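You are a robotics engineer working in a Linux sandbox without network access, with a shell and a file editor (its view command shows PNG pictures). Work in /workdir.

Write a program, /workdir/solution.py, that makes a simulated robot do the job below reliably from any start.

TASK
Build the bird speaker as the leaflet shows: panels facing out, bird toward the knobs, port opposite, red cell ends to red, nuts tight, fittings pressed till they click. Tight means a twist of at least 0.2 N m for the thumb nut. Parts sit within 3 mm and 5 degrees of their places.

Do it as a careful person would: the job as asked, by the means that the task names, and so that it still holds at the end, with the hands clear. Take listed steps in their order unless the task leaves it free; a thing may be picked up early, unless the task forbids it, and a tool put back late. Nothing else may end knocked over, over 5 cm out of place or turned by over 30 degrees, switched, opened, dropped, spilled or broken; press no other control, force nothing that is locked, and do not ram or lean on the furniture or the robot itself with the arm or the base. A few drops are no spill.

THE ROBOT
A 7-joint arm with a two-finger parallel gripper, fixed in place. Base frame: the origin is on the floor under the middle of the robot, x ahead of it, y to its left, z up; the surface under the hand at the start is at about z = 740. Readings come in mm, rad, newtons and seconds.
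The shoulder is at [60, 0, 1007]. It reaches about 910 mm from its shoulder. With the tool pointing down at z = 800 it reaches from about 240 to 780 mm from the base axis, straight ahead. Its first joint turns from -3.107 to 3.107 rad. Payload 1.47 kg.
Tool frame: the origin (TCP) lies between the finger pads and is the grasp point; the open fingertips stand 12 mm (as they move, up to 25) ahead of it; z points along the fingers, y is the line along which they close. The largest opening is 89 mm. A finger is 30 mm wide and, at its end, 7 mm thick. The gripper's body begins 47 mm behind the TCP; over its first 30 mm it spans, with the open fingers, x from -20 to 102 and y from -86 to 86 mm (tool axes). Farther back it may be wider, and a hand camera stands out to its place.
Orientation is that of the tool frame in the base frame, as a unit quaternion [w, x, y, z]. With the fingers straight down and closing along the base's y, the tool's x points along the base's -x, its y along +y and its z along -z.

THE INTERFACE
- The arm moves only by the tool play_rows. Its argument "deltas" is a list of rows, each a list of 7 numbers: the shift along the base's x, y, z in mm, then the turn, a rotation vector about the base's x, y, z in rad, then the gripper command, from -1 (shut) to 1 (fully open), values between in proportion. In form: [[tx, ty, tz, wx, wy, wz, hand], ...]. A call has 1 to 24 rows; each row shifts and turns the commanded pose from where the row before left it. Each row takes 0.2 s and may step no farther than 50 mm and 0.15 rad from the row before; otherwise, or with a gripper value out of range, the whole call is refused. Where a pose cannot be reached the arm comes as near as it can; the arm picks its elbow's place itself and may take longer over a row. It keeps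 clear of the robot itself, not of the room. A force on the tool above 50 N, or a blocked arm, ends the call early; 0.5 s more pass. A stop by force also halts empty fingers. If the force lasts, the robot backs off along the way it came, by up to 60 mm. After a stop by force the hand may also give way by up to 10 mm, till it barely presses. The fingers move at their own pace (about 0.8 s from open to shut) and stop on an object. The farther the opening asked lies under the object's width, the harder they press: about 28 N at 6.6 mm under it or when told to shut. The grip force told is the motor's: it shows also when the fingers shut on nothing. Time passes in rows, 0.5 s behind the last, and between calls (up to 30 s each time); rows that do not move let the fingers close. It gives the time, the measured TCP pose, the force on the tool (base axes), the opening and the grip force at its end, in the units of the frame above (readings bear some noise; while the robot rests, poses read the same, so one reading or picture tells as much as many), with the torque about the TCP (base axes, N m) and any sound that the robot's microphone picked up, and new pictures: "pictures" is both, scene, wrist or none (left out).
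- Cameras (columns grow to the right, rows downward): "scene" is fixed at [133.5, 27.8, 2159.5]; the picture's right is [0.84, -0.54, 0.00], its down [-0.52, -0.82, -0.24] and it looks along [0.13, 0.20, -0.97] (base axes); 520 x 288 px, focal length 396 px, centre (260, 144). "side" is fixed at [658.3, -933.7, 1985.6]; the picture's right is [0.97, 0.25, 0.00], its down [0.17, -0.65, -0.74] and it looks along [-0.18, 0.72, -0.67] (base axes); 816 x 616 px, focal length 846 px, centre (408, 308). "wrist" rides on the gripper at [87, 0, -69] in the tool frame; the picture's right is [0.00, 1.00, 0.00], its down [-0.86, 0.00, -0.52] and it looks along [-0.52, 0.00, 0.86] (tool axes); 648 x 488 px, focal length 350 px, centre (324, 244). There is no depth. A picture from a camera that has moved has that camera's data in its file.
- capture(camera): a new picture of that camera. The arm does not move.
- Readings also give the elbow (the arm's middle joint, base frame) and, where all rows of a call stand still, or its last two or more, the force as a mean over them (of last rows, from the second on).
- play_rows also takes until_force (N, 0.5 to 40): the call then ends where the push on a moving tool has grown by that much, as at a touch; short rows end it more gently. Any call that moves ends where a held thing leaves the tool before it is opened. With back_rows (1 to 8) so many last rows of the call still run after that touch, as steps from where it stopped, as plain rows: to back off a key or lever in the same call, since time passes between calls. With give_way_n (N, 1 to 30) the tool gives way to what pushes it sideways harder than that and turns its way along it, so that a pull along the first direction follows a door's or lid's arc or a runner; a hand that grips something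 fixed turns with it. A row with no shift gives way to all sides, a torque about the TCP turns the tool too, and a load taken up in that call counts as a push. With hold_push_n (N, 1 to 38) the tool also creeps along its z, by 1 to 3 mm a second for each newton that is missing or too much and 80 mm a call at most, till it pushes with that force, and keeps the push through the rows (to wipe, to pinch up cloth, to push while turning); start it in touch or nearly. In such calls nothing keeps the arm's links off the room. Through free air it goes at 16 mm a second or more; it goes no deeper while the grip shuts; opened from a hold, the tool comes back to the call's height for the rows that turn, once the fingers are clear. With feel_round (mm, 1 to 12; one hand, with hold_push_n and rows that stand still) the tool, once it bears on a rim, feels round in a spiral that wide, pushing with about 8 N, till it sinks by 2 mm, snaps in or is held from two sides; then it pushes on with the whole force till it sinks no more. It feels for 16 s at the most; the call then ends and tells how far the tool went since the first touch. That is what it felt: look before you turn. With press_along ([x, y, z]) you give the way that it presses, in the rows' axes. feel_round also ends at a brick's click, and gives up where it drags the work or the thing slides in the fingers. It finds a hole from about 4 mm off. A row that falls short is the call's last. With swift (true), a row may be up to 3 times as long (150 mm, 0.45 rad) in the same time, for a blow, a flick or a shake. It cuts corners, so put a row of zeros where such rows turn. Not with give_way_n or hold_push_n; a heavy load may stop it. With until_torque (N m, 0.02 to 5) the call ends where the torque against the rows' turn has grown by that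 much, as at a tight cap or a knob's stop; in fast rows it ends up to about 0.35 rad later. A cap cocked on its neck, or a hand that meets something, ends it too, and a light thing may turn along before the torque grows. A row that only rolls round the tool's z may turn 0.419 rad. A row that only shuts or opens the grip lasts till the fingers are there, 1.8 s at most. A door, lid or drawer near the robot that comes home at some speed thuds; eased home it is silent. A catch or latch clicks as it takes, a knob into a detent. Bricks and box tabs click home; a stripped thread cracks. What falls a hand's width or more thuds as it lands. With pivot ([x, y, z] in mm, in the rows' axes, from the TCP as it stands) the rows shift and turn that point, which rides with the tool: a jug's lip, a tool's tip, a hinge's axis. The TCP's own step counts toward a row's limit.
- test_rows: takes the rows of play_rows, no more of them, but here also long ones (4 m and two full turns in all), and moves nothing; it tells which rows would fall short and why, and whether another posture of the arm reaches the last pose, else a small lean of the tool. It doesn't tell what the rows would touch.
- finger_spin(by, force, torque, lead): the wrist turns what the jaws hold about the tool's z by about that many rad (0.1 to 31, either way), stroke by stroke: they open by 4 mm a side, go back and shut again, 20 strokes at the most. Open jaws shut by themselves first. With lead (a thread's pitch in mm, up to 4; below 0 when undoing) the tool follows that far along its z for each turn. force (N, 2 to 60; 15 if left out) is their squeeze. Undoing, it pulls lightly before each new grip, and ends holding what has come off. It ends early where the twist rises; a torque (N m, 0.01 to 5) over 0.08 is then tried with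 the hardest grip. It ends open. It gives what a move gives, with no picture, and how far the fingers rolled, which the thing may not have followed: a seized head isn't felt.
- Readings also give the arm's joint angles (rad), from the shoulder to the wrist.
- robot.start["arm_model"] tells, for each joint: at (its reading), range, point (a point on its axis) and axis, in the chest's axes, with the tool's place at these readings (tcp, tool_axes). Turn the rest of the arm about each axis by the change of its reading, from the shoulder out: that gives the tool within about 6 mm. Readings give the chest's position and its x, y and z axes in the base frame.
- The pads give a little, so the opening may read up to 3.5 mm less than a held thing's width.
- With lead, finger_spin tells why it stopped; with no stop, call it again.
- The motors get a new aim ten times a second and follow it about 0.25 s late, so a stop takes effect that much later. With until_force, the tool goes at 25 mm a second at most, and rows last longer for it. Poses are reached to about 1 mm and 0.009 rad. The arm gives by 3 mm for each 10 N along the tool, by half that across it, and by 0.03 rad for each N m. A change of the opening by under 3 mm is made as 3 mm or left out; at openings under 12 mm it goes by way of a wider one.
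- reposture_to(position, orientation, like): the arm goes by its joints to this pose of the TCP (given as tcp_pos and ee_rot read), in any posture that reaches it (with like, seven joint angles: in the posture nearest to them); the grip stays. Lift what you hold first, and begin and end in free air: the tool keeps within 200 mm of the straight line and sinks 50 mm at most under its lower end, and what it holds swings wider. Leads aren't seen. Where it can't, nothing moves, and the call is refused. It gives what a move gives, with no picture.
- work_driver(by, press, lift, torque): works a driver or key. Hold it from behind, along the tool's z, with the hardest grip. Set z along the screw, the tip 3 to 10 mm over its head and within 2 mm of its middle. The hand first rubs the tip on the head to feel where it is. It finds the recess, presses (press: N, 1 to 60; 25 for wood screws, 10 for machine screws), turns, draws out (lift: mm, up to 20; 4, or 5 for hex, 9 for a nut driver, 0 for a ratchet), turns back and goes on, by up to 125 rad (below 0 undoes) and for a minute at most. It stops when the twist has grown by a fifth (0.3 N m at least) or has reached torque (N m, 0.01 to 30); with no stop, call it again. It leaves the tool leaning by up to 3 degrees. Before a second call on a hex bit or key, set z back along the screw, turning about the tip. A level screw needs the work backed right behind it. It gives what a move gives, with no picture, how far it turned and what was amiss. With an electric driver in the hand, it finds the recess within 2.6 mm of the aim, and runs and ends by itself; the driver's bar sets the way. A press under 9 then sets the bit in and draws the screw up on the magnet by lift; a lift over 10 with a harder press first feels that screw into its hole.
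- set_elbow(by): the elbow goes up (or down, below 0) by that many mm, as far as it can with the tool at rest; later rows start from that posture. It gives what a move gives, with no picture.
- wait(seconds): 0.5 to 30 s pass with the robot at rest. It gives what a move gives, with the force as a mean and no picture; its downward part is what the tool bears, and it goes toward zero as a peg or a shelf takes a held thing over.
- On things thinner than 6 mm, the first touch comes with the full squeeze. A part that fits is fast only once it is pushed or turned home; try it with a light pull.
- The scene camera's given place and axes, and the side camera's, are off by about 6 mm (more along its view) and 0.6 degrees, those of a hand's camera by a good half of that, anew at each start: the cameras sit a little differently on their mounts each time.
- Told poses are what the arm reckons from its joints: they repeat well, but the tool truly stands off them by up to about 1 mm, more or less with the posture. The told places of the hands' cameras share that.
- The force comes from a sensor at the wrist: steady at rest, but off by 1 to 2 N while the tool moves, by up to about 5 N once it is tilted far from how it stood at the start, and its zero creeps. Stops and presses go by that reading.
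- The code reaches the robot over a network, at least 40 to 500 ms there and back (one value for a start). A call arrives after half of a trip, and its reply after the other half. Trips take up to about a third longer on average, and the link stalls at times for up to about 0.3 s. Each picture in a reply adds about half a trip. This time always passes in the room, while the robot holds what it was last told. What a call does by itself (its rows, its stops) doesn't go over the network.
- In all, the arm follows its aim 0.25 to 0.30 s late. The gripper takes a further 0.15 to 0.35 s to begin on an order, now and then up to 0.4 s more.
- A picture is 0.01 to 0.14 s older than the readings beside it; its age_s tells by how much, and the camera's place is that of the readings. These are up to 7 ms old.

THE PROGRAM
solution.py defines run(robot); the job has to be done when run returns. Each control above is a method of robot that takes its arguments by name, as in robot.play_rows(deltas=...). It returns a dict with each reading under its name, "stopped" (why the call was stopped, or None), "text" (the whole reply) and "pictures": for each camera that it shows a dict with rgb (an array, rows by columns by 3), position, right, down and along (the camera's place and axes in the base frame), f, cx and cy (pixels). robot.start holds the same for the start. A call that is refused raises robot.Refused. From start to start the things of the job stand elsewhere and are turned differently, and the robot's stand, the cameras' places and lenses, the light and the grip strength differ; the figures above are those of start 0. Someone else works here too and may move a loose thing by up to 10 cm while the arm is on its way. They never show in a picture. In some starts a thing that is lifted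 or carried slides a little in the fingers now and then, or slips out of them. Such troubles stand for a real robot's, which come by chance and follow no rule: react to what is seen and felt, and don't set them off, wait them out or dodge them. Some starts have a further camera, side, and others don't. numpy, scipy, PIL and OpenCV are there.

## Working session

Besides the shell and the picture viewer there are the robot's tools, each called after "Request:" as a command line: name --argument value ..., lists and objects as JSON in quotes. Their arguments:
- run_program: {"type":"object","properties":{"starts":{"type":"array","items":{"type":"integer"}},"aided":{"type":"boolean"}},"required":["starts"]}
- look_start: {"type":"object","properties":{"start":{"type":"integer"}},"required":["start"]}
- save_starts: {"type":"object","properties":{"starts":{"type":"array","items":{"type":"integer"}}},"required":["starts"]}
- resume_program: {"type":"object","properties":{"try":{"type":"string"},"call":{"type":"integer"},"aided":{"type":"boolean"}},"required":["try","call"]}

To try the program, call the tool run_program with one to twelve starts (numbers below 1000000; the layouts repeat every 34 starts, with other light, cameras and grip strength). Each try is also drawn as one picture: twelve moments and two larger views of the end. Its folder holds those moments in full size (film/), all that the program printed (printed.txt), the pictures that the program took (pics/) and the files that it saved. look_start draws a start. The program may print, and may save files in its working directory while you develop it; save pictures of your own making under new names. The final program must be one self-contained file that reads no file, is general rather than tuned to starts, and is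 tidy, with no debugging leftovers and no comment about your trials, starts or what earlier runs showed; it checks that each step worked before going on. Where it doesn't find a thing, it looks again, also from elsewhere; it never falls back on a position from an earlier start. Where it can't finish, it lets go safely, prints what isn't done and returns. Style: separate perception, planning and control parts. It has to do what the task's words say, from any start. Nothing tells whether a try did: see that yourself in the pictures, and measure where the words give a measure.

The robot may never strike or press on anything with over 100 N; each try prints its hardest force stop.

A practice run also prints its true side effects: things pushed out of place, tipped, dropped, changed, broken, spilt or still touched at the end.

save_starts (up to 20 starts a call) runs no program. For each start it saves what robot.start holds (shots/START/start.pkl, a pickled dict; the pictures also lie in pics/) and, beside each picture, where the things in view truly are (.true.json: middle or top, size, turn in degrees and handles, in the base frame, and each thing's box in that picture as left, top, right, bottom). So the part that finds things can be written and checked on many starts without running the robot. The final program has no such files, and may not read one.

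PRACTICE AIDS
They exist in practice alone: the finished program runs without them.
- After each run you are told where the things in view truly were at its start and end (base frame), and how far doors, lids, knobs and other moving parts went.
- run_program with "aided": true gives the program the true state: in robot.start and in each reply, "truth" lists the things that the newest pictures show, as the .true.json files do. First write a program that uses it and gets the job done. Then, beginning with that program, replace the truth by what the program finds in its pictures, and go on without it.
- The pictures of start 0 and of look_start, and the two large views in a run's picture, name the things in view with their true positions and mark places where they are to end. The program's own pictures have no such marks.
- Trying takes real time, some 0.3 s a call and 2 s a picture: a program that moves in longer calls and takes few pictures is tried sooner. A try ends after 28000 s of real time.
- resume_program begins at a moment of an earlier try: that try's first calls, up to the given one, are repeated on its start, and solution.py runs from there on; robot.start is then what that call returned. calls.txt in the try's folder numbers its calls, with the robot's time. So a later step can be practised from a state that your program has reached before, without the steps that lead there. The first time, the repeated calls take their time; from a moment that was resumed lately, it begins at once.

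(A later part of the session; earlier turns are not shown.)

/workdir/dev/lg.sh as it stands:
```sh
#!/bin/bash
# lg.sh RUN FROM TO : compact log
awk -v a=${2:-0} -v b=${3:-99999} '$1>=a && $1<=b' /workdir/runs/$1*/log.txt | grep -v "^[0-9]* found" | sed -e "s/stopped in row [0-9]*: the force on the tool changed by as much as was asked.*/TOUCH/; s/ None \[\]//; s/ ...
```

```bash
cd /workdir; cat src/e_scene.py
```

```text
# =============================================================================
# Perception: what is known of the bench
# =============================================================================

BORNE_OUT = 0.42    # the least merit of a fit that is believed
CLEAR_EDGES = 0.55  # with so much support a part is believed even where shadow or sheen hides its colour


@dataclass(eq=False)
class Thing:
    kind: Kind
    frame: np.ndarray
    face: str = ""
    shape: Shape = None     # with all that is built on it
    carving: np.ndarray = None

    def __post_init__(self):
        self.shape = self.shape or self.kind.shape

    @property
    def top(self):
        return carry(self.frame, self.shape.skin)[:, 2].max()

    @property
    def middle(self):
        return carry(self.frame, self.kind.fall.middle)

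    @property
    def fallen(self):
        return tilt_of(self.frame) > UPRIGHT


class Scene:
    """The plinth with all that is built on it, the leaflet, the trays and the loose parts."""

    def __init__(self):
        self.bench = 740.0
        self.plinth = None
        self.leaflet = None
        self.trays = {}
        self.loose = []
        self.lost = []      # parts as they were last known
        self.to_do = leaflet_steps()

    def build(self, step):
        self.to_do.remove(step)
        self.plinth.shape = Shape().add(self.plinth.shape, np.eye(4)).add(step.kind.shape, step.seat)

    def obstacles(self, without=None):
        things = (self.plinth, self.leaflet, *self.trays.values(), *self.loose)
        return [(thing.shape, thing.frame) for thing in things if thing and thing is not without]

    def rest(self, kind):
        return flat(0, 0, self.bench + kind.stands)

    def all_of(self, *kinds):
        return [thing for thing in self.loose if thing.kind in kinds]

    def missing(self, kind):
        return sum(step.kind is kind for step in self.to_do) - len(self.all_of(kind))

    def tray_of(self, kind):
        return self.trays[CASE_TRAY if kind in CASE else FITTINGS_TRAY]

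    def floor_at(self, point):
        """The height of the level surface under a point."""
        def within(thing, half_sizes, centre=(0, 0)):
            return (np.abs(carry(inverse(thing.frame), point)[:2] - centre) < half_sizes).all()

        if within(self.plinth, (69, 69)) and all(step.kind is not BOARD for step in self.to_do):
            return self.bench + BOX_TOP
        if within(self.plinth, (77, 100), (0, -23)):
            return self.bench + DECK
        return self.bench + TRAY_FLOOR * any(within(tray, (130, 145)) for tray in self.trays.values())

    def calibrate(self, views):
        """Finds how the camera sits on its mount, and the bench's height, from views round the plinth."""
        for reach in (7, 3, 2):
            self.plinth.frame = fit_mount(views, PLINTH.shape, self.plinth.frame, reach)
        self.bench = self.plinth.frame[2, 3]
        return min(fit_shape([view], PLINTH.shape, self.plinth.frame, [1e-4] * 6, reach=1).support for view in views)

    def read_holders(self, views):
        """Turns each cell's seat so that its red end comes to the holder's red end."""
        reds = [view.likeness("red") for view in views]
        for step in (step for step in self.to_do if step.kind is CELL):
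            seats = either_way(step.seat)
            shares = [colour_share(views, reds, carry(self.plinth.frame @ seat, HOLDER_END)) for seat in seats]
            note("holder", *shares)
            step.seat = seats[np.argmax(shares)]

    def locate(self, views, kinds, near, radius):
        """Looks anew for all the parts of these kinds, as they stand in their tray."""
        self.loose = [thing for thing in self.loose if thing.kind not in kinds]
        for kind in kinds:
            for certainty, frame in find(views, kind, self.rest(kind), near, radius, self.missing(kind), self.obstacles()):
                note("found", kind.name, certainty, frame[:3, 3])
                if certainty > (0.2 if kind.guises > 1 else 0.28):
                    self.loose.append(Thing(kind, frame))

    def worth(self, views, kind, fit):
        """The merit of a fit, less where it floats or sinks in, or where a thing of its colour lies right behind it."""
        points, middle = carry(fit.frame, kind.shape.skin), carry(fit.frame, kind.fall.middle)
        others = around(fit.frame, self.obstacles(), 350)
        gap = min(points[:, 2].min() - self.floor_at(middle), gap_between(kind.shape, fit.frame, others))
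        alike = [(thing.shape, thing.frame) for thing in self.loose if thing.kind.paint[0][0] == kind.paint[0][0]]
        backed = np.mean([not view.sees(np.array([2 * middle - view.eye]), alike)[0] for view in views])
        mark = np.clip(mark_evidence(views, kind, fit.frame), -0.1, 0.1)
        return merit(views, kind, fit) + mark - 0.3 * backed ** 2 - 0.02 * np.clip(abs(gap) - 3, 0, 10)

    def search(self, views, kind, near, radius):
        """Poses of a part that may lie anyhow round a place, each with its worth; the best first."""
        others = around(pose(near), self.obstacles(), radius + 300)
        floors = {self.floor_at(near + offset) for offset in band(0, radius + 10, 0, 60)}
        standing = {self.rest(kind)[2, 3], *(() if kind.slots else (kind.lying(np.eye(4), floor)[2, 3] for floor in floors))}
        level = [fit_close(views, kind, frame, others)
                 for height in standing for _, frame in find(views, kind, flat(0, 0, height), near, radius, 1, others)]
        level += [fit_lying(views, kind, guess, others)
                  for guess in fallen_guesses(views, kind, kind.fall.rests, floors, near, radius, others)[:8]]
        guesses = fallen_guesses(views, kind, kind.fall.turns, {self.bench + 18, *floors}, near, radius, others)[:12]
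        guesses += [thing.frame for thing in self.lost if thing.kind is kind and norm(thing.middle - near) < 30]
        free = sorted(level + [fit_fallen(views, kind, guess, others) for guess in guesses], key=lambda fit: -self.worth(views, kind, fit))
        ranked = [(self.worth(views, kind, fit) + 0.08, fit) for fit in level]
        ranked += [(self.worth(views, kind, fit), fit) for fit in free + [polish(views, kind, fit, others) for fit in free[:2]]]
        return [(worth, levelled(kind, fit.frame)) for worth, fit in sorted(ranked, key=lambda entry: -entry[0])
                if not overlaps(kind.shape, fit.frame, others)]

    def hints(self, views, kind):
        """Places anywhere on the bench at which a lost part may lie; the likeliest first."""
        near, others = self.plinth.frame[:3, 3], self.obstacles()
        guesses = [frame for _, frame in find(views, kind, self.rest(kind), near, 600, self.missing(kind) + 1, others)]
        guesses += fallen_guesses(views, kind, kind.fall.turns[::2], [self.bench + 5], near, 600, others)[:8]
        fits = [fit_fallen(views, kind, guess, others) for guess in guesses]
        places = []
        for fit in sorted(fits, key=lambda fit: -merit(views, kind, fit) - 0.1 * fit.support):
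            place = carry(fit.frame, kind.fall.middle)
            if all(norm(place - other) > 100 for other in places):
                note("hint", kind.name, merit(views, kind, fit), fit.support, place)
                places.append(place)
        return places[:self.missing(kind) + 1]

    def lose(self, thing):
        self.loose = [other for other in self.loose if other is not thing]
        self.lost.append(thing)

    def retrieve(self, views, kind, near, radius):
        """Looks round a place for a lost part. Gives it if it shows."""
        ranked = self.search(views, kind, near, radius)
        for worth, frame in ranked[:2]: note("search", kind.name, worth, carry(frame, kind.fall.middle).round(1), np.degrees(tilt_of(frame)))
        if not ranked or ranked[0][0] < BORNE_OUT + 0.08:
            return None
        part = Thing(kind, ranked[0][1])
        show("found", views, [(kind.shape, part.frame)])
        former = min((thing for thing in self.lost if thing.kind is kind), key=lambda thing: distance(thing.frame, part.frame), default=part)
        self.lost = [thing for thing in self.lost if thing is not former]
        if kind is PANEL and part.fallen:
            read_fallen_panel(views, part, former, self.obstacles())
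        if kind is POST and part.fallen:
            part.frame = min(part.frame, end_for_end(kind, part.frame), key=lambda frame: distance(frame, former.frame))
        self.loose.append(part)
        return part

    def review(self, views, near, radius):
        """Checks the parts thought to lie round a place, and looks there for lost ones. Gives those that it finds."""
        known = [thing for thing in self.loose if norm(thing.middle[:2] - near[:2]) < radius - 15]
        found = [self.retrieve(views, kind, near, radius) for kind in PARTS for _ in range(self.missing(kind))]
        for thing in known:
            if not self.refit(thing, views, fit_leaning if thing.kind is PANEL else fit_standing):
                self.lose(thing)
        if any(thing in self.lost for thing in known):
            found += [self.retrieve(views, kind, near, radius) for kind in PARTS for _ in range(self.missing(kind))]
        return [part for part in found if part]

    def locate_tray(self, views, kind, parts):
        """Looks for the tray round some parts, the first of which lies square in it. Tells whether it shows."""
        places = np.array([part.frame[:2, 3] for part in parts])
        guess = flat(*(places.min(axis=0) + places.max(axis=0)) / 2, self.bench, yaw_of(parts[0].frame))
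        yaws = np.add.outer(spaced(4), np.linspace(-0.08, 0.08, 9)).ravel()
        others = [(part.shape, part.frame) for part in parts]
        fit = max((fit_resting(views, kind, start, others, 2, 0.02)
                   for start in edge_guesses(views, kind.shape, turns(guess, yaws), others, 50)[:4]), key=lambda fit: fit.support)
        note("tray", fit.support, twist_of(inverse(parts[0].frame) @ fit.frame))
        if fit.support > 0.4:
            self.trays[kind] = Thing(kind, fit.frame)
        return fit.support > 0.4

    def free_slots(self, kind):
        """The kind's slots that nothing stands in or lies on."""
        things = [(thing.shape, thing.frame) for thing in self.loose]
        slots = [self.tray_of(kind).frame @ slot for slot in kind.slots]
        return [slot for slot in slots if gap_between(kind.shape, slot, things) > 2]

    def follow(self, host, views, load=(), lost=False):
        """Updates the pose of the plinth or of a tray, which may have slid. Tells whether the views confirm it."""
        guess, spread = host.frame, [3, 3, 0.3, 1e-4, 1e-4, 0.02]
        others = around(guess, [*self.obstacles(without=host), *load], 300)
        fit = fit_shape(views, host.shape, guess, spread, others)
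        if lost or fit.support < 0.55:
            guess = edge_guesses(views, host.shape, turns(guess, np.linspace(-0.15, 0.15, 15)), others, 16)[0]
            fit = max(fit, fit_shape(views, host.shape, guess, spread, others), key=lambda fit: fit.support)
        note(host.kind.name, fit.support, twist_of(inverse(host.frame) @ fit.frame))
        if fit.support > 0.45:
            host.frame = shifted(fit.frame, (self.bench + host.kind.stands - fit.frame[2, 3]) * Z)
        return fit.support > 0.45

    def refit(self, thing, views, fitter):
        """Updates a loose part's pose from close views. Tells whether they confirm it."""
        kind, fitter = thing.kind, fit_loose if thing.fallen else fitter
        fit = fitter(views, kind, thing.frame, around(thing.frame, self.obstacles(without=thing), 300))
        note("spot", fit.support, paint_share(views, kind, fit.frame), twist_of(inverse(thing.frame) @ fit.frame))
        show("spot", views, [(kind.shape, fit.frame)])
        unmoved = distance(fit.frame, thing.frame) < 1
        if fit.support < (BORNE_OUT if unmoved else CLEAR_EDGES) and merit(views, kind, fit) < BORNE_OUT:
            return False
        thing.frame = levelled(kind, fit.frame) if thing.fallen else fit.frame
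        return True

    def fit_on_seat(self, views, step):
        """Where a part is that should lie on its seat, or at least over it; None if it isn't there."""
        place, shape, others = self.plinth.frame @ step.seat, step.kind.shape, self.obstacles()
        heights = np.arange(0, step.mouth + 6, 2.0)
        best = heights[np.argmax(edge_share(views, shape, place, others, np.outer(heights, Z)))]
        fit = max((fit_shape(views, shape, shifted(place, height * Z), [0.4, 0.4, 2, 0.015, 0.015, 0.02], others)
                   for height in {0.0, best}), key=lambda fit: fit.support)
        note("seated", fit.support, paint_share(views, step.kind, fit.frame), twist_of(inverse(place) @ fit.frame))
        show("seated", views, [(shape, fit.frame), (self.plinth.shape, self.plinth.frame)])
        clear = step.kind in CASE and fit.support >= CLEAR_EDGES
        return fit.frame if clear or merit(views, step.kind, fit) >= BORNE_OUT else None


def paint_share(views, kind, frame):
    paint = kind.paint if tilt_of(frame) < UPRIGHT else kind.fall.paint
    return min(colour_share(views, [view.likeness(colour) for view in views], carry(frame, points)) for colour, points in paint)


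def merit(views, kind, fit):
    """How well edges and colours together bear a fit out."""
    paint = paint_share(views, kind, fit.frame)
    return fit.support * (0.5 + paint) if paint > 0.12 and fit.support > 0.3 else 0.0


def fit_close(views, kind, guess, others):
    """Fits a part that has hardly moved since it was last seen."""
    return fit_resting(views, kind, guess, others, 2, 0.03)


def fit_standing(views, kind, guess, others):
    """Fits a part near the guess. It may have been nudged, or be turned to one of its look-alikes."""
    fit = fit_resting(views, kind, guess, others, 6, 0.06)
    if kind.guises > 1:
        shares = guise_shares(views, kind, fit.frame, others)
        if shares.max() > shares[0] + 0.05:
            note("guises", shares)
            fit = fit_resting(views, kind, turned(fit.frame, spaced(len(shares))[np.argmax(shares)]), others, 1.0, 0.03)
    for _, frame in find(views, kind, flat(0, 0, guess[2, 3]), guess[:3, 3], 25, others=others):
        afresh = fit_resting(views, kind, frame, others, 1.0, 0.03)
        if merit(views, kind, afresh) > max(merit(views, kind, fit), 0.5 * fit.support) + 0.1:
            note("afresh", merit(views, kind, fit), merit(views, kind, afresh))
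            fit = afresh
    return fit


def fit_leaning(views, kind, guess, others):
    """Fits a panel near the guess. It may lean either way in its slot."""
    frames = [upright(guess) @ pose(turn=lean * X) for lean in np.linspace(-SLOT_LEAN, SLOT_LEAN, 15)]
    starts = [guess, *edge_guesses(views, kind.shape, frames, others, 21, 1.0)[:3]]
    return max((fit_close(views, kind, start, others) for start in starts), key=lambda fit: fit.support)


def read_fallen_panel(views, panel, former, others):
    """Makes out which side of a fallen panel is up, and which edge is its top."""
    view = max(views, key=lambda view: abs(unit(view.eye - panel.middle) @ panel.frame[:3, 1]))
    frame = min(either_way(panel.frame), key=lambda frame: (view.eye - panel.middle) @ frame[:3, 1])
    fits = [fit_loose(views, PANEL, spun(frame, angle), around(frame, others, 350)) for angle in spaced(4)]
    relief, face = read_panel(view, fits[0].frame)
    sided = [fit.frame if relief > PLAIN_BACK else either_way(fit.frame)[1] for fit in fits]
    scores = [fit.support - 0.04 * angle_between(frame, former.frame) for fit, frame in zip(fits, sided)]
    if relief > PLAIN_BACK and former.face == "bird" and former.carving is not None:
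        likes = [np.mean([same_carving(carving(view, fit.frame), former.carving) for view in views]) for fit in fits]
        note("carving", np.array(likes))
        scores = np.add(scores, likes)
    note("fallen panel", np.array([fit.support for fit in fits]), relief, face)
    panel.frame, panel.carving = sided[np.argmax(scores)], former.carving
    panel.face = face if relief > PLAIN_BACK and not former.face else former.face


def fit_held(view, kind, held, grip, others):
    """Where a part lies in the hand. It tends to sag; a knock may also shift and turn it between the pads."""
    down = -view.tool[2, :3]
    pads = view.tool @ pose((0, 0, finger_length(grip.width) - 5), np.arctan2(down[0], down[2]) * Y)
    guess, expected = view.tool @ held, len(visible_edges(view, kind.shape, view.tool @ held, others)[0])

    def likeliest(axis, angles, x, y, z):
        slides = np.stack(np.meshgrid(x, y, z), -1).reshape(-1, 3)
        frames, shifts = [pads @ pose(turn=angle * axis) @ inverse(pads) @ guess for angle in angles], slides @ pads[:3, :3].T
        shares = np.array([edge_share([view], kind.shape, frame, others, shifts, expected) for frame in frames])
        oddness = np.add.outer(40 * np.abs(angles), norm(slides[:, :2]) + np.maximum(0.15 * slides[:, 2], -slides[:, 2]))
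        swing, shift = np.unravel_index(np.argmax(shares - 0.03 * np.log1p(oddness)), shares.shape)
        return shifted(frames[swing], shifts[shift])

    if grip.makeshift:
        guess = likeliest(X, np.linspace(-0.25, 0.25, 81), np.arange(-4, 4.1), np.arange(-3.5, 3.6, 0.5), np.arange(-16, 4.1, 4))
    moved = likeliest(Y, np.linspace(-0.3, 0.3, 21), np.arange(-10, 10.1, 0.5), 0.0, np.arange(-10, 14.1, 0.5))
    spread = [0.5, 0.6, 1.0, 0.03 if grip.makeshift else 0.004, 0.012, 0.004]
    stays, moves = (fit_shape([view], kind.shape, start, spread, others, 2.0, inverse(start) @ pads) for start in (guess, moved))
    fit = moves if moves.support > max(stays.support + 0.03, 0.35) else stays
    return Fit(inverse(view.tool) @ fit.frame, fit.support)
```

```bash
cd /workdir; for r in 36 42 14 40; do echo "== $r"; wc -l runs/042_start$r/log.txt; grep -n -E "SETBACK|DROP|drop|checkpoint|STEP" runs/042_start$r/log.txt | cut -c1-170 | head -40; done; cat dev/x9.py
```

```text
== 36
727 runs/042_start36/log.txt
79:91 DROPPED amplifier card  66.56
80:91 SETBACK dropped None
93:107 SETBACK the fingers missed the amplifier card [532.01 296.68 759.38]
107:122 SETBACK the fingers missed the amplifier card [539.78 274.75 756.16]
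183:247 SETBACK the amplifier card is not to be seen None
251:365 SETBACK the amplifier card is not to be seen None
319:490 SETBACK the amplifier card is not to be seen None
387:610 SETBACK the amplifier card is not to be seen None
455:733 SETBACK the amplifier card is not to be seen None
523:850 SETBACK the amplifier card is not to be seen None
591:972 SETBACK the amplifier card is not to be seen None
659:1093 SETBACK the amplifier card is not to be seen None
727:1213 SETBACK the amplifier card is not to be seen None
== 42
700 runs/042_start42/log.txt
76:86 DROPPED amplifier card  68.70
77:86 SETBACK dropped None
140:230 SETBACK the amplifier card is not to be seen None
196:364 SETBACK the amplifier card is not to be seen None
252:498 SETBACK the amplifier card is not to be seen None
308:631 SETBACK the amplifier card is not to be seen None
364:764 SETBACK the amplifier card is not to be seen None
420:896 SETBACK the amplifier card is not to be seen None
476:1032 SETBACK the amplifier card is not to be seen None
532:1167 SETBACK the amplifier card is not to be seen None
588:1303 SETBACK the amplifier card is not to be seen None
644:1434 SETBACK the amplifier card is not to be seen None
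700:1568 SETBACK the amplifier card is not to be seen None
== 14
234 runs/042_start14/log.txt
76:85 DROPPED amplifier card  74.07
77:85 SETBACK dropped None
94:106 SETBACK the plinth is not where it was seen None
191:310 SETBACK the post does not go in None
217:367 SETBACK the post does not go in None
225:385 SETBACK the arm was stopped: it fell short None
226:387 SETBACK the arm was stopped: stopped in row 8: the arm was blocked (arm near the robot's body); the commanded pose is now the measured one None
227:389 SETBACK the arm was stopped: stopped in row 1: the arm was blocked (arm near the robot's body); the commanded pose is now the measured one None
228:391 SETBACK the arm was stopped: stopped in row 1: the arm was blocked (arm near the robot's body); the commanded pose is now the measured one None
229:393 SETBACK the arm was stopped: stopped in row 1: the arm was blocked (arm near the robot's body); the commanded pose is now the measured one None
230:395 SETBACK the arm was stopped: stopped in row 1: the arm was blocked (arm near the robot's body); the commanded pose is now the measured one None
231:397 SETBACK the arm was stopped: stopped in row 1: the arm was blocked (arm near the robot's body); the commanded pose is now the measured one None
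232:399 SETBACK the arm was stopped: stopped in row 1: the arm was blocked (arm near the robot's body); the commanded pose is now the measured one None
233:401 SETBACK the arm was stopped: stopped in row 1: the arm was blocked (arm near the robot's body); the commanded pose is now the measured one None
234:403 SETBACK the arm was stopped: stopped in row 1: the arm was blocked (arm near the robot's body); the commanded pose is now the measured one None
== 40
429 runs/042_start40/log.txt
76:83 DROPPED amplifier card  24.55
77:83 SETBACK dropped None
101:144 SETBACK the amplifier card is not in its place [459.29 450.56 764.12]
190:376 DROPPED post  36.61
191:376 SETBACK dropped None
299:556 SETBACK the arm was stopped: stopped in row 24: the held thing left the tool; the commanded pose is now the measured one None
319:576 SETBACK the fallen panel cannot be taken up [633.35 606.34 756.75]
330:583 SETBACK the fallen panel cannot be taken up [640.74 600.54 749.4 ]
341:590 SETBACK the fallen panel cannot be taken up [608.31 630.02 750.48]
352:597 SETBACK the fallen panel cannot be taken up [509.41 720.57 754.48]
363:604 SETBACK the fallen panel cannot be taken up [641.72 599.33 748.63]
374:611 SETBACK the fallen panel cannot be taken up [602.91 635.07 749.88]
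385:620 SETBACK the fallen panel cannot be taken up [629.86 606.66 760.03]
396:629 SETBACK the fallen panel cannot be taken up [632.77 604.48 759.32]
407:638 SETBACK the fallen panel cannot be taken up [610.92 627.81 743.45]
418:647 SETBACK the fallen panel cannot be taken up [635.9  601.12 760.03]
429:654 SETBACK the fallen panel cannot be taken up [607.51 630.87 750.27]

# practice only: lets some parts fall soon after they are lifted
_lift, _done, _rng = Builder.lift, set(), []
def _lift_and_drop(self, part, grip, held):
    _lift(self, part, grip, held)
    arm, scene = self.arm, self.scene
    if not _rng: _rng.append(np.random.default_rng(int(abs(arm.tool[0, 3] * 100)) + SEED))
    rng, key = _rng[0], len(scene.to_do)
    if key in _done: return
    _done.add(key)
    if rng.random() > ODDS.get(part.kind.name, ODDS["else"]): return
    rise = rng.choice([rng.uniform(5, 50), rng.uniform(50, 150)])
    arm.move(climb(arm.aim, rise))
    if rng.random() < 0.25:
        arm.move(self.way_up(arm.aim))
        arm.move([shifted(arm.aim, rng.uniform(0.1, 0.6) * (scene.plinth.frame - arm.aim)[:3, 3] * (1, 1, 0))])
    arm.set_hand(self.hold.grip.width + 4)
    shift, turn, P = 2 * Z + rng.normal(size=3) * 1.2 * (1, 1, 0), rng.normal(size=3) * 0.012, [arm.aim]
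    for _ in range(4): P.append(shifted(pose(turn=turn) @ shifted(P[-1], -P[-1][:3, 3]), P[-1][:3, 3] + shift))
    arm.play(P[1:]); arm.open_to(0)
    note("DROPPED", part.kind.name, part.face, rise); _print(part.kind.name[-5:], end=" ")
    raise Setback("dropped")
Builder.lift = _lift_and_drop
_print = print
def print(*a, **k):
    if not (a and str(a[0]).startswith(("Setback", "Not done", "The bird"))): _print(*a, **k)
```

```bash
cd /workdir; W=170 dev/lg.sh 042_start36 86 250 | head -120
```

```text
87 grip 1.50 23.60 [ 0.3 0.3 -0.1] [-0.2 0.1 -0.2 | -3 1 0]
91 DROPPED amplifier card 66.56
91 SETBACK dropped None
95 search amplifier card 1.13 [507.5 284.5 761.9] 87.14
95 search amplifier card 1.13 [507.5 284.5 761.9] 87.14
95 spot 0.77 0.97 [-0.0 0.3 0.2 | -0 0 1]
95 spot 0.78 0.95 [0.1 0.0 0.1 | -0 -0 -0]
95 spot 0.81 0.97 [-0.0 0.0 0.1 | -0 -0 0]
95 spot 0.74 0.61 [-0.2 -0.1 0.0 | -0 -0 0]
95 spot 0.80 0.96 [0.1 0.2 0.1 | 0 0 -0]
101 search amplifier card 1.02 [507.3 284.2 761. ] 87.60
101 search amplifier card 1.02 [507.3 284.2 761. ] 87.60
101 plan 9.77 2.75 0.00 1.57
102 spot 0.73 0.39 [0.1 -0.4 -0.7 | -31 -1 5]
106 grip 0.00 22.20 [0.3 0.1 4.2] [0.5 -0.0 -2.3 | -2 -1 -1]
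107 SETBACK the fingers missed the amplifier card [532.01 296.68 759.38]
111 search amplifier card 1.11 [515.5 262.8 759.7] 85.83
111 search amplifier card 1.11 [515.5 262.8 759.7] 85.83
111 spot 0.81 0.97 [-0.2 -0.3 -0.2 | -0 0 -0]
111 spot 0.81 0.96 [-0.2 -0.2 0.0 | -0 -0 -0]
111 spot 0.77 0.91 [-0.0 -0.3 0.0 | -0 -0 -0]
111 spot 0.72 0.60 [-1.7 -3.0 0.0 | -0 -0 0]
111 afresh 0.00 1.11
111 spot 0.78 0.91 [8.2 -21.1 -0.0 | -0 -0 0]
116 search amplifier card 1.02 [515.5 262.7 759.2] 84.21
116 search amplifier card 1.02 [515.5 262.7 759.2] 84.21
116 plan 8.10 3.15 0.00 1.57
117 spot 0.66 0.91 [-0.0 -0.3 -0.2 | -10 0 12]
121 grip 0.00 4.50 [ 0.5 -0.2 5.3] [1.5 -0.1 -4.3 | -4 3 6]
122 SETBACK the fingers missed the amplifier card [539.78 274.75 756.16]
126 search amplifier card 1.12 [503.2 286.5 759.4] 82.96
126 search amplifier card 1.12 [503.2 286.5 759.4] 82.96
126 spot 0.80 0.97 [-0.1 0.1 -0.3 | -0 0 1]
126 spot 0.81 0.93 [-0.0 -0.1 -0.0 | -0 -0 -0]
126 spot 0.84 0.91 [0.4 -0.3 -0.0 | -0 -0 -0]
126 spot 0.75 0.70 [-1.0 -2.5 -0.0 | -0 -0 0]
126 spot 0.80 0.91 [-1.6 -0.6 -0.0 | -0 0 0]
132 search amplifier card 1.06 [503. 286.3 759.1] 82.84
132 search amplifier card 1.06 [503. 286.3 759.1] 82.84
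132 plan 1.88 0.00 0.00 1.44
133 spot 0.74 0.83 [-0.4 -0.6 -0.5 | -27 1 4]
137 grip 60.10 28.10 [-0.1 0.7 3.3] [0.3 0.1 -2.2 | 4 2 -0]
140 held 0.59 [0.4 -0.1 2.3 | -1 -9 1]
142 laid [-0.4 -5.3 -0.1 | 3 2 -3] [0.3 0. 0.7]
147 search amplifier card 1.17 [329.3 576.1 751.5] 90.56
147 search amplifier card 1.10 [329.2 576. 751.6] 91.23
147 spot 0.74 0.96 [-0.7 0.5 -0.4 | 6 0 -3]
147 spot 0.66 0.88 [-0.4 0.1 -0.1 | 7 5 7]
151 search amplifier card 1.03 [329.4 575.6 751.8] 90.72
151 search amplifier card 0.95 [329.4 575.6 751.9] 90.77
151 plan 0.58 0.00 0.00 1.70
152 spot 0.58 0.91 [0.1 -0.6 0.2 | -11 -1 1]
156 grip 60.10 27.90 [0.1 0.1 0.3] [0.4 -0.4 -0.4 | -2 2 -0]
158 held 0.55 [-0.3 -0.0 0.3 | 1 -4 -1]
160 laid [0.2 -5.9 -0.5 | -0 3 -2] [ 0. -0.1 0.9]
165 search amplifier card 1.18 [329.9 577.5 751.7] 90.21
165 search amplifier card 1.11 [329.9 577.5 751.9] 90.59
165 spot 0.77 0.96 [0.2 0.2 -0.0 | 2 0 0]
165 spot 0.66 0.89 [-0.1 0.3 -0.1 | 2 2 6]
169 search amplifier card 1.05 [329.9 577.1 751.6] 90.32
169 search amplifier card 0.97 [329.9 577.1 751.7] 90.37
169 plan 0.47 0.00 0.00 1.70
170 spot 0.61 0.91 [0.3 -0.2 0.3 | -5 -2 -4]
174 grip 60.10 27.90 [0.1 0.1 0.1] [0.3 0.2 -0.3 | 2 -3 -0]
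176 held 0.55 [-0.1 -0.2 0.6 | -1 3 1]
178 laid [-0.0 -5.9 -0.6 | -2 1 -0] [-0.1 0. 0.9]
183 search amplifier card 1.20 [329.1 577. 751.7] 90.45
183 search amplifier card 1.12 [329. 577. 751.9] 90.54
183 spot 0.79 0.96 [0.7 -0.4 0.3 | -3 0 -1]
183 spot 0.70 0.90 [0.5 -0.0 -0.1 | -2 -4 7]
188 search amplifier card 1.05 [329. 576.6 751.8] 90.34
188 search amplifier card 0.97 [329. 576.6 751.8] 90.38
188 plan 0.46 0.00 0.00 1.70
189 spot 0.62 0.91 [0.1 -0.6 -0.0 | -6 -2 -6]
193 grip 60.10 27.80 [-0.1 -0.1 -0.1] [0.2 -0.1 -0.6 | 5 3 -1]
195 held 0.55 [0.2 0.0 0.5 | -1 -15 1]
197 laid [-0.4 -6.0 -0.1 | -3 -1 1] [-0.3 0.1 0.7]
202 search amplifier card 1.18 [328.8 577.1 751.8] 90.33
202 search amplifier card 1.10 [328.8 577.1 752. ] 90.57
202 spot 0.77 0.96 [-0.4 0.3 0.0 | 3 -0 1]
202 spot 0.70 0.90 [-0.4 -0.0 -0.0 | 1 2 -3]
207 search amplifier card 1.06 [328.9 576.5 751.6] 90.23
207 search amplifier card 0.98 [328.9 576.5 751.6] 90.26
207 plan 0.46 0.00 0.00 1.70
209 spot 0.59 0.91 [0.4 -0.1 0.2 | -3 -4 6]
214 grip 60.10 27.80 [0. 0. 0.] [-0.0 -0.4 0.1 | -1 2 -3]
216 held 0.59 [0.4 -0.1 -0.7 | 0 -17 -0]
218 laid [0.2 -6.0 -0.6 | -2 2 -5] [-0.3 -0.1 0.7]
223 search amplifier card 1.18 [329.6 577.3 751.4] 90.44
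223 search amplifier card 1.11 [329.6 577.2 751.4] 90.64
223 spot 0.77 0.96 [-0.1 -0.3 -0.2 | -1 0 0]
223 spot 0.70 0.90 [0.1 -0.3 -0.0 | -1 -0 -2]
228 search amplifier card 1.06 [329.7 576.8 751.6] 90.63
228 search amplifier card 0.98 [329.7 576.8 751.6] 90.68
228 plan 0.50 0.00 0.00 1.70
229 spot 0.60 0.91 [0.2 -0.5 0.2 | -10 -4 3]
233 grip 60.10 27.80 [0. 0.1 0. ] [0.5 -0.3 -0.4 | 1 2 0]
235 held 0.55 [-0.4 -0.1 0.4 | -1 -3 1]
237 laid [0.3 -6.1 -1.0 | -0 -2 -2] [0.2 0.2 0.9]
242 search amplifier card 1.18 [328.9 577.2 751.3] 90.86
242 search amplifier card 1.10 [328.9 577.2 751.3] 90.86
242 spot 0.76 0.96 [-0.0 0.2 -0.4 | 1 -0 0]
242 spot 0.69 0.89 [-0.1 -0.0 -0.2 | 0 1 1]
247 search amplifier card 1.05 [328.9 576.8 751.8] 90.69
247 search amplifier card 0.97 [328.9 576.8 751.8] 90.71
247 SETBACK the amplifier card is not to be seen None
```

```bash
cd /workdir; W=170 dev/lg.sh 042_start42 80 232 | head -80; cat dev/core.py | head -80; cat dev/pv.py; cat dev/om.py
```

```text
80 grip 1.60 23.60 [0. 0. 0.1] [-0.1 -0.2 0.6 | 4 5 1]
86 DROPPED amplifier card 68.70
86 SETBACK dropped None
90 search amplifier card 0.70 [469.6 237.9 763.7] 71.84
90 search amplifier card 0.70 [469.6 237.9 763.7] 71.84
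90 spot 0.81 0.96 [-0.9 -0.0 -0.3 | -0 0 2]
90 spot 0.83 0.97 [-0.9 -0.9 0.1 | -0 0 -0]
90 spot 0.87 0.95 [-0.5 -0.9 0.1 | 0 0 0]
90 spot 0.82 0.96 [-0.5 -0.8 0.1 | -0 -0 -0]
96 search amplifier card 0.75 [472.7 241.1 765.4] 108.59
96 search amplifier card 0.75 [472.7 241.1 765.4] 108.59
96 plan 2.07 0.80 0.00 1.70
97 spot 0.82 0.00 [-0.1 -0.7 -0.3 | -9 1 1]
108 grip 60.00 27.40 [-5. -3.6 15.7] [0.2 -3.5 -2.8 | -3 9 -2]
110 held 0.53 [-0.4 -0.0 3.0 | 1 -2 -1]
112 laid [0.5 -5.0 -0.3 | -0 -2 2] [-0.3 -0.3 1.2]
117 search amplifier card 1.18 [537.3 416.9 751.9] 90.00
117 search amplifier card 1.11 [537.3 416.8 752.3] 90.18
123 search amplifier card 1.08 [537.1 416.6 752. ] 90.69
123 search amplifier card 1.00 [537.1 416.6 752.1] 90.90
123 plan 0.28 0.00 0.00 1.57
124 spot 0.74 0.69 [-0.1 -1.2 -0.4 | -28 1 1]
128 grip 60.00 27.10 [0.2 0.1 0.1] [-0.1 -0.4 -0.3 | 1 2 3]
130 held 0.62 [0.2 0.1 0.5 | 0 -5 -0]
132 laid [-0.1 -5.6 -0.5 | -2 -1 3] [0.3 0.1 1.2]
137 search amplifier card 1.16 [536.4 417.6 751.7] 90.38
137 search amplifier card 1.09 [536.2 417.4 752.8] 90.30
144 search amplifier card 1.14 [536.3 417.2 752. ] 90.51
144 search amplifier card 1.06 [536.3 417.2 752. ] 90.51
144 plan 0.28 0.00 0.00 1.57
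145 spot 0.73 0.39 [0.2 -1.2 -0.0 | -26 -1 5]
151 grip 60.00 28.10 [-0.1 -0.1 0. ] [-0.2 -0.1 -0.6 | -0 -2 1]
153 held 0.64 [0.2 0.1 0.6 | 0 1 0]
155 laid [-0.3 -5.5 -0.5 | 2 3 -2] [ 0. -0.3 0.5]
160 search amplifier card 1.19 [536.9 417.2 751.8] 89.99
160 search amplifier card 1.11 [536.8 417.1 752.2] 89.97
167 search amplifier card 1.12 [536.6 417. 751.8] 90.26
167 search amplifier card 1.04 [536.6 417. 751.8] 90.26
167 plan 0.28 0.00 0.00 1.57
168 spot 0.72 0.70 [-0.2 -0.9 -0.1 | -24 -0 2]
172 grip 60.00 27.40 [0. 0.4 0.1] [0.5 0.4 -0.2 | -2 -1 -2]
174 held 0.62 [-0.2 0.1 0.4 | 1 -1 -1]
176 laid [0.5 -5.6 -0.2 | -0 3 -3] [-0.1 -0.2 0.5]
181 search amplifier card 1.11 [536.9 416.8 751.4] 90.71
181 search amplifier card 1.03 [536.9 416.8 751.4] 90.71
188 search amplifier card 1.08 [536.9 416.4 752.1] 90.48
188 search amplifier card 1.00 [536.9 416.4 752.1] 90.48
188 plan 0.28 0.00 0.00 1.57
189 spot 0.65 0.91 [-0.1 -0.6 0.3 | -3 -1 -1]
193 grip 60.00 27.60 [-0.1 -0.2 -0.2] [0.4 0.5 -0.7 | -3 2 1]
195 held 0.63 [0.3 0.0 0.8 | -0 -33 0]
197 laid [-0.4 -5.7 -0.6 | -4 5 3] [ 0.2 -0.1 0.3]
202 search amplifier card 1.19 [536.2 416.7 751.7] 89.97
202 search amplifier card 1.11 [536.1 416.6 752.5] 89.80
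209 search amplifier card 1.15 [536.1 416.5 751.9] 90.43
209 search amplifier card 1.07 [536.1 416.5 751.9] 90.43
209 plan 0.28 0.00 0.00 1.57
210 spot 0.72 0.91 [0.2 -1.2 -0.3 | -27 -0 7]
214 grip 60.00 28.00 [-0.2 -0.3 0.4] [-0.2 0.5 -0.1 | -3 -0 -3]
216 held 0.67 [0.3 0.1 0.1 | 0 0 -0]
218 laid [-0.1 -5.5 -0.8 | 1 -1 -4] [-0.1 0. 0.4]
223 search amplifier card 1.16 [535.6 416.2 751.5] 90.50
223 search amplifier card 1.08 [535.6 416.2 751.5] 90.50
230 search amplifier card 1.13 [535.8 416.4 751.6] 90.16
230 search amplifier card 1.05 [535.8 416.4 751.6] 90.18
230 SETBACK the amplifier card is not to be seen None
import sys,pickle,glob,time
for f in sorted(glob.glob('/workdir/src/[a-y]_*.py')): exec(compile(open(f).read(),f,'exec'))
def note(*a): print(*a) if VERBOSE else None
def show(*a): pass
trace=show; VERBOSE=False
import os; os.system('rm -f /workdir/v/m.png')
np.set_printoptions(suppress=True,linewidth=200,precision=3)
def load(run): return pickle.load(open(f'/workdir/runs/{run}/log.pkl','rb'))
def truth(L):
    T={}
    for e in L:
        for t in e['truth'] or []: T[(t['name'],tuple(t['centre']))]=t
    return list(T.values())
def mkview(pic,w,mount):
    v=View(pic,w,mount); v.rgb=pic['rgb']; return v
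def views(L,name,mount): return [mkview(e['pic'],e['w'],mount) for e in L if e['name']==name]
def overlay(view,items,s=3,others=(),crop=True,pad=25):
    im=cv2.resize(view.rgb,None,fx=s,fy=s,interpolation=cv2.INTER_CUBIC); A=[]
    for shape,frame in items:
        P,T=visible_edges(view,shape,frame,[o for o in list(items)+list(others) if o[1] is not frame])
        if not len(P): continue
        uv=(view.project(carry(frame,P))+.5)*s-.5; A.append(uv); k=2 if s>1.4 else 1
        for u,v in uv: im[int(round(v)):int(round(v))+k,int(round(u)):int(round(u))+k]=(0,255,0)
    if crop and A:
        A=np.vstack(A); lo=np.maximum(A.min(0)-pad,0).astype(int); hi=(A.max(0)+pad).astype(int); im=im[lo[1]:hi[1],lo[0]:hi[0]]
    return im
def save(ims,fn='/workdir/v/m.png',W=1950):
    x=y=h=0; pos=[]
    for i in ims:
        if x+i.shape[1]>W and x: x=0;y+=h;h=0
        pos.append((x,y)); x+=i.shape[1]+2; h=max(h,i.shape[0]+2)
    C=np.zeros((y+h,max(p[0]+i.shape[1] for p,i in zip(pos,ims)),3),np.uint8)
    for (x,y),i in zip(pos,ims): C[y:y+i.shape[0],x:x+i.shape[1]]=i
    cv2.imwrite(fn,C[...,::-1])
import json
class Run:
    def __init__(s,name):
        s.d=sorted(glob.glob(f'/workdir/runs/{name}*'))[0]; s.w=pickle.load(open(s.d+'/widths.pkl','rb'))
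        fs=sorted(glob.glob(s.d+'/pics/*_wrist.png'),key=lambda f:int(f.split('/')[-1].split('_')[0]))
        s.f=dict(zip(s.w,fs[len(fs)-len(s.w):]))
        try: s.states=pickle.load(open(s.d+'/states.pkl','rb')); s.mount=s.states[0]['mount'].copy()
        except Exception: s.states=[]; s.mount=np.eye(4)
        s.truth=[]
        for l in open(s.d+'/replies.txt'):
            if "[('" in l: s.truth.append((int(l.split()[0]),eval(l[l.index("[('"):])))
    def view(s,n):
        p=json.load(open(s.f[n][:-3]+'json')); p['rgb']=cv2.imread(s.f[n])[...,::-1].copy(); v=mkview(p,s.w[n],s.mount); v.call=n; return v
def gam(im,g=.6): return (255*(im/255.)**g).astype(np.uint8)
def zoom(im,s): return cv2.resize(im,None,fx=s,fy=s,interpolation=cv2.INTER_CUBIC)
K={k.name:k for k in (*PARTS,CASE_TRAY,FITTINGS_TRAY,PLINTH,LEAFLET)}
def scene_at(R,built):
    st=[s for s in R.states if s['built']==built][0]; S=Scene(); th=lambda d: d and Thing(**dict(d,kind=K[d['kind']]))
    S.bench=st['bench']; S.plinth=th(st['plinth']); S.leaflet=th(st['leaflet'])
    S.loose=[th(d) for d in st['loose']]
    for k,d in zip((FITTINGS_TRAY,CASE_TRAY),st['trays']): S.trays[k]=Thing(k,max(either_way(d['frame']),key=lambda f:f[:2,1]@f[:2,3]))
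    for s in S.to_do[:built]: S.build(s)
    return S
# pv.py RUN scale n n n : raw wrist pictures
exec(open('/workdir/dev/core.py').read())
R=Run(sys.argv[1]); s=float(sys.argv[2]); ims=[]
for a in sys.argv[3:]:
    n=int(a.split(':')[0]); n=min(k for k in R.f if k>=n); im=R.view(n).rgb
    if ':' in a: x0,y0,x1,y1=eval(a.split(':')[1]); im=im[y0:y1,x0:x1]
    im=zoom(im,s).copy(); cv2.putText(im,str(n),(3,14),0,.5,(255,255,0)); ims.append(im)
save(ims,W=1400)
# om.py RUN scale pattern call... : overlay pictures cropped round the green dots
import sys,glob,cv2,numpy as np
d=sorted(glob.glob(f'/workdir/runs/{sys.argv[1]}*'))[0]; s=float(sys.argv[2]); ims=[]
for n in sys.argv[4:]:
    for f in sorted(glob.glob(f'{d}/o_{int(n):04d}_*{sys.argv[3]}*.jpg'))[-1:]:
        im=cv2.imread(f); g=(im[...,1].astype(int)-np.maximum(im[...,0],im[...,2])>70)
        ys,xs=np.nonzero(g)
        if len(xs): im=im[max(ys.min()-60,0):ys.max()+60,max(xs.min()-60,0):xs.max()+60]
        im=(255*(im/255.)**.7).astype(np.uint8)
        im=cv2.resize(im,None,fx=s,fy=s,interpolation=cv2.INTER_AREA); cv2.putText(im,n,(3,14),0,.5,(0,255,255)); ims.append(im)
W=1400;x=y=h=0;pos=[]
for i in ims:
    if x+i.shape[1]>W and x: x=0;y+=h;h=0
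    pos.append((x,y)); x+=i.shape[1]+2; h=max(h,i.shape[0]+2)
C=np.zeros((y+h,max(p[0]+i.shape[1] for p,i in zip(pos,ims)),3),np.uint8)
for (x,y),i in zip(pos,ims): C[y:y+i.shape[0],x:x+i.shape[1]]=i
cv2.imwrite('/workdir/v/m.png',C)
```

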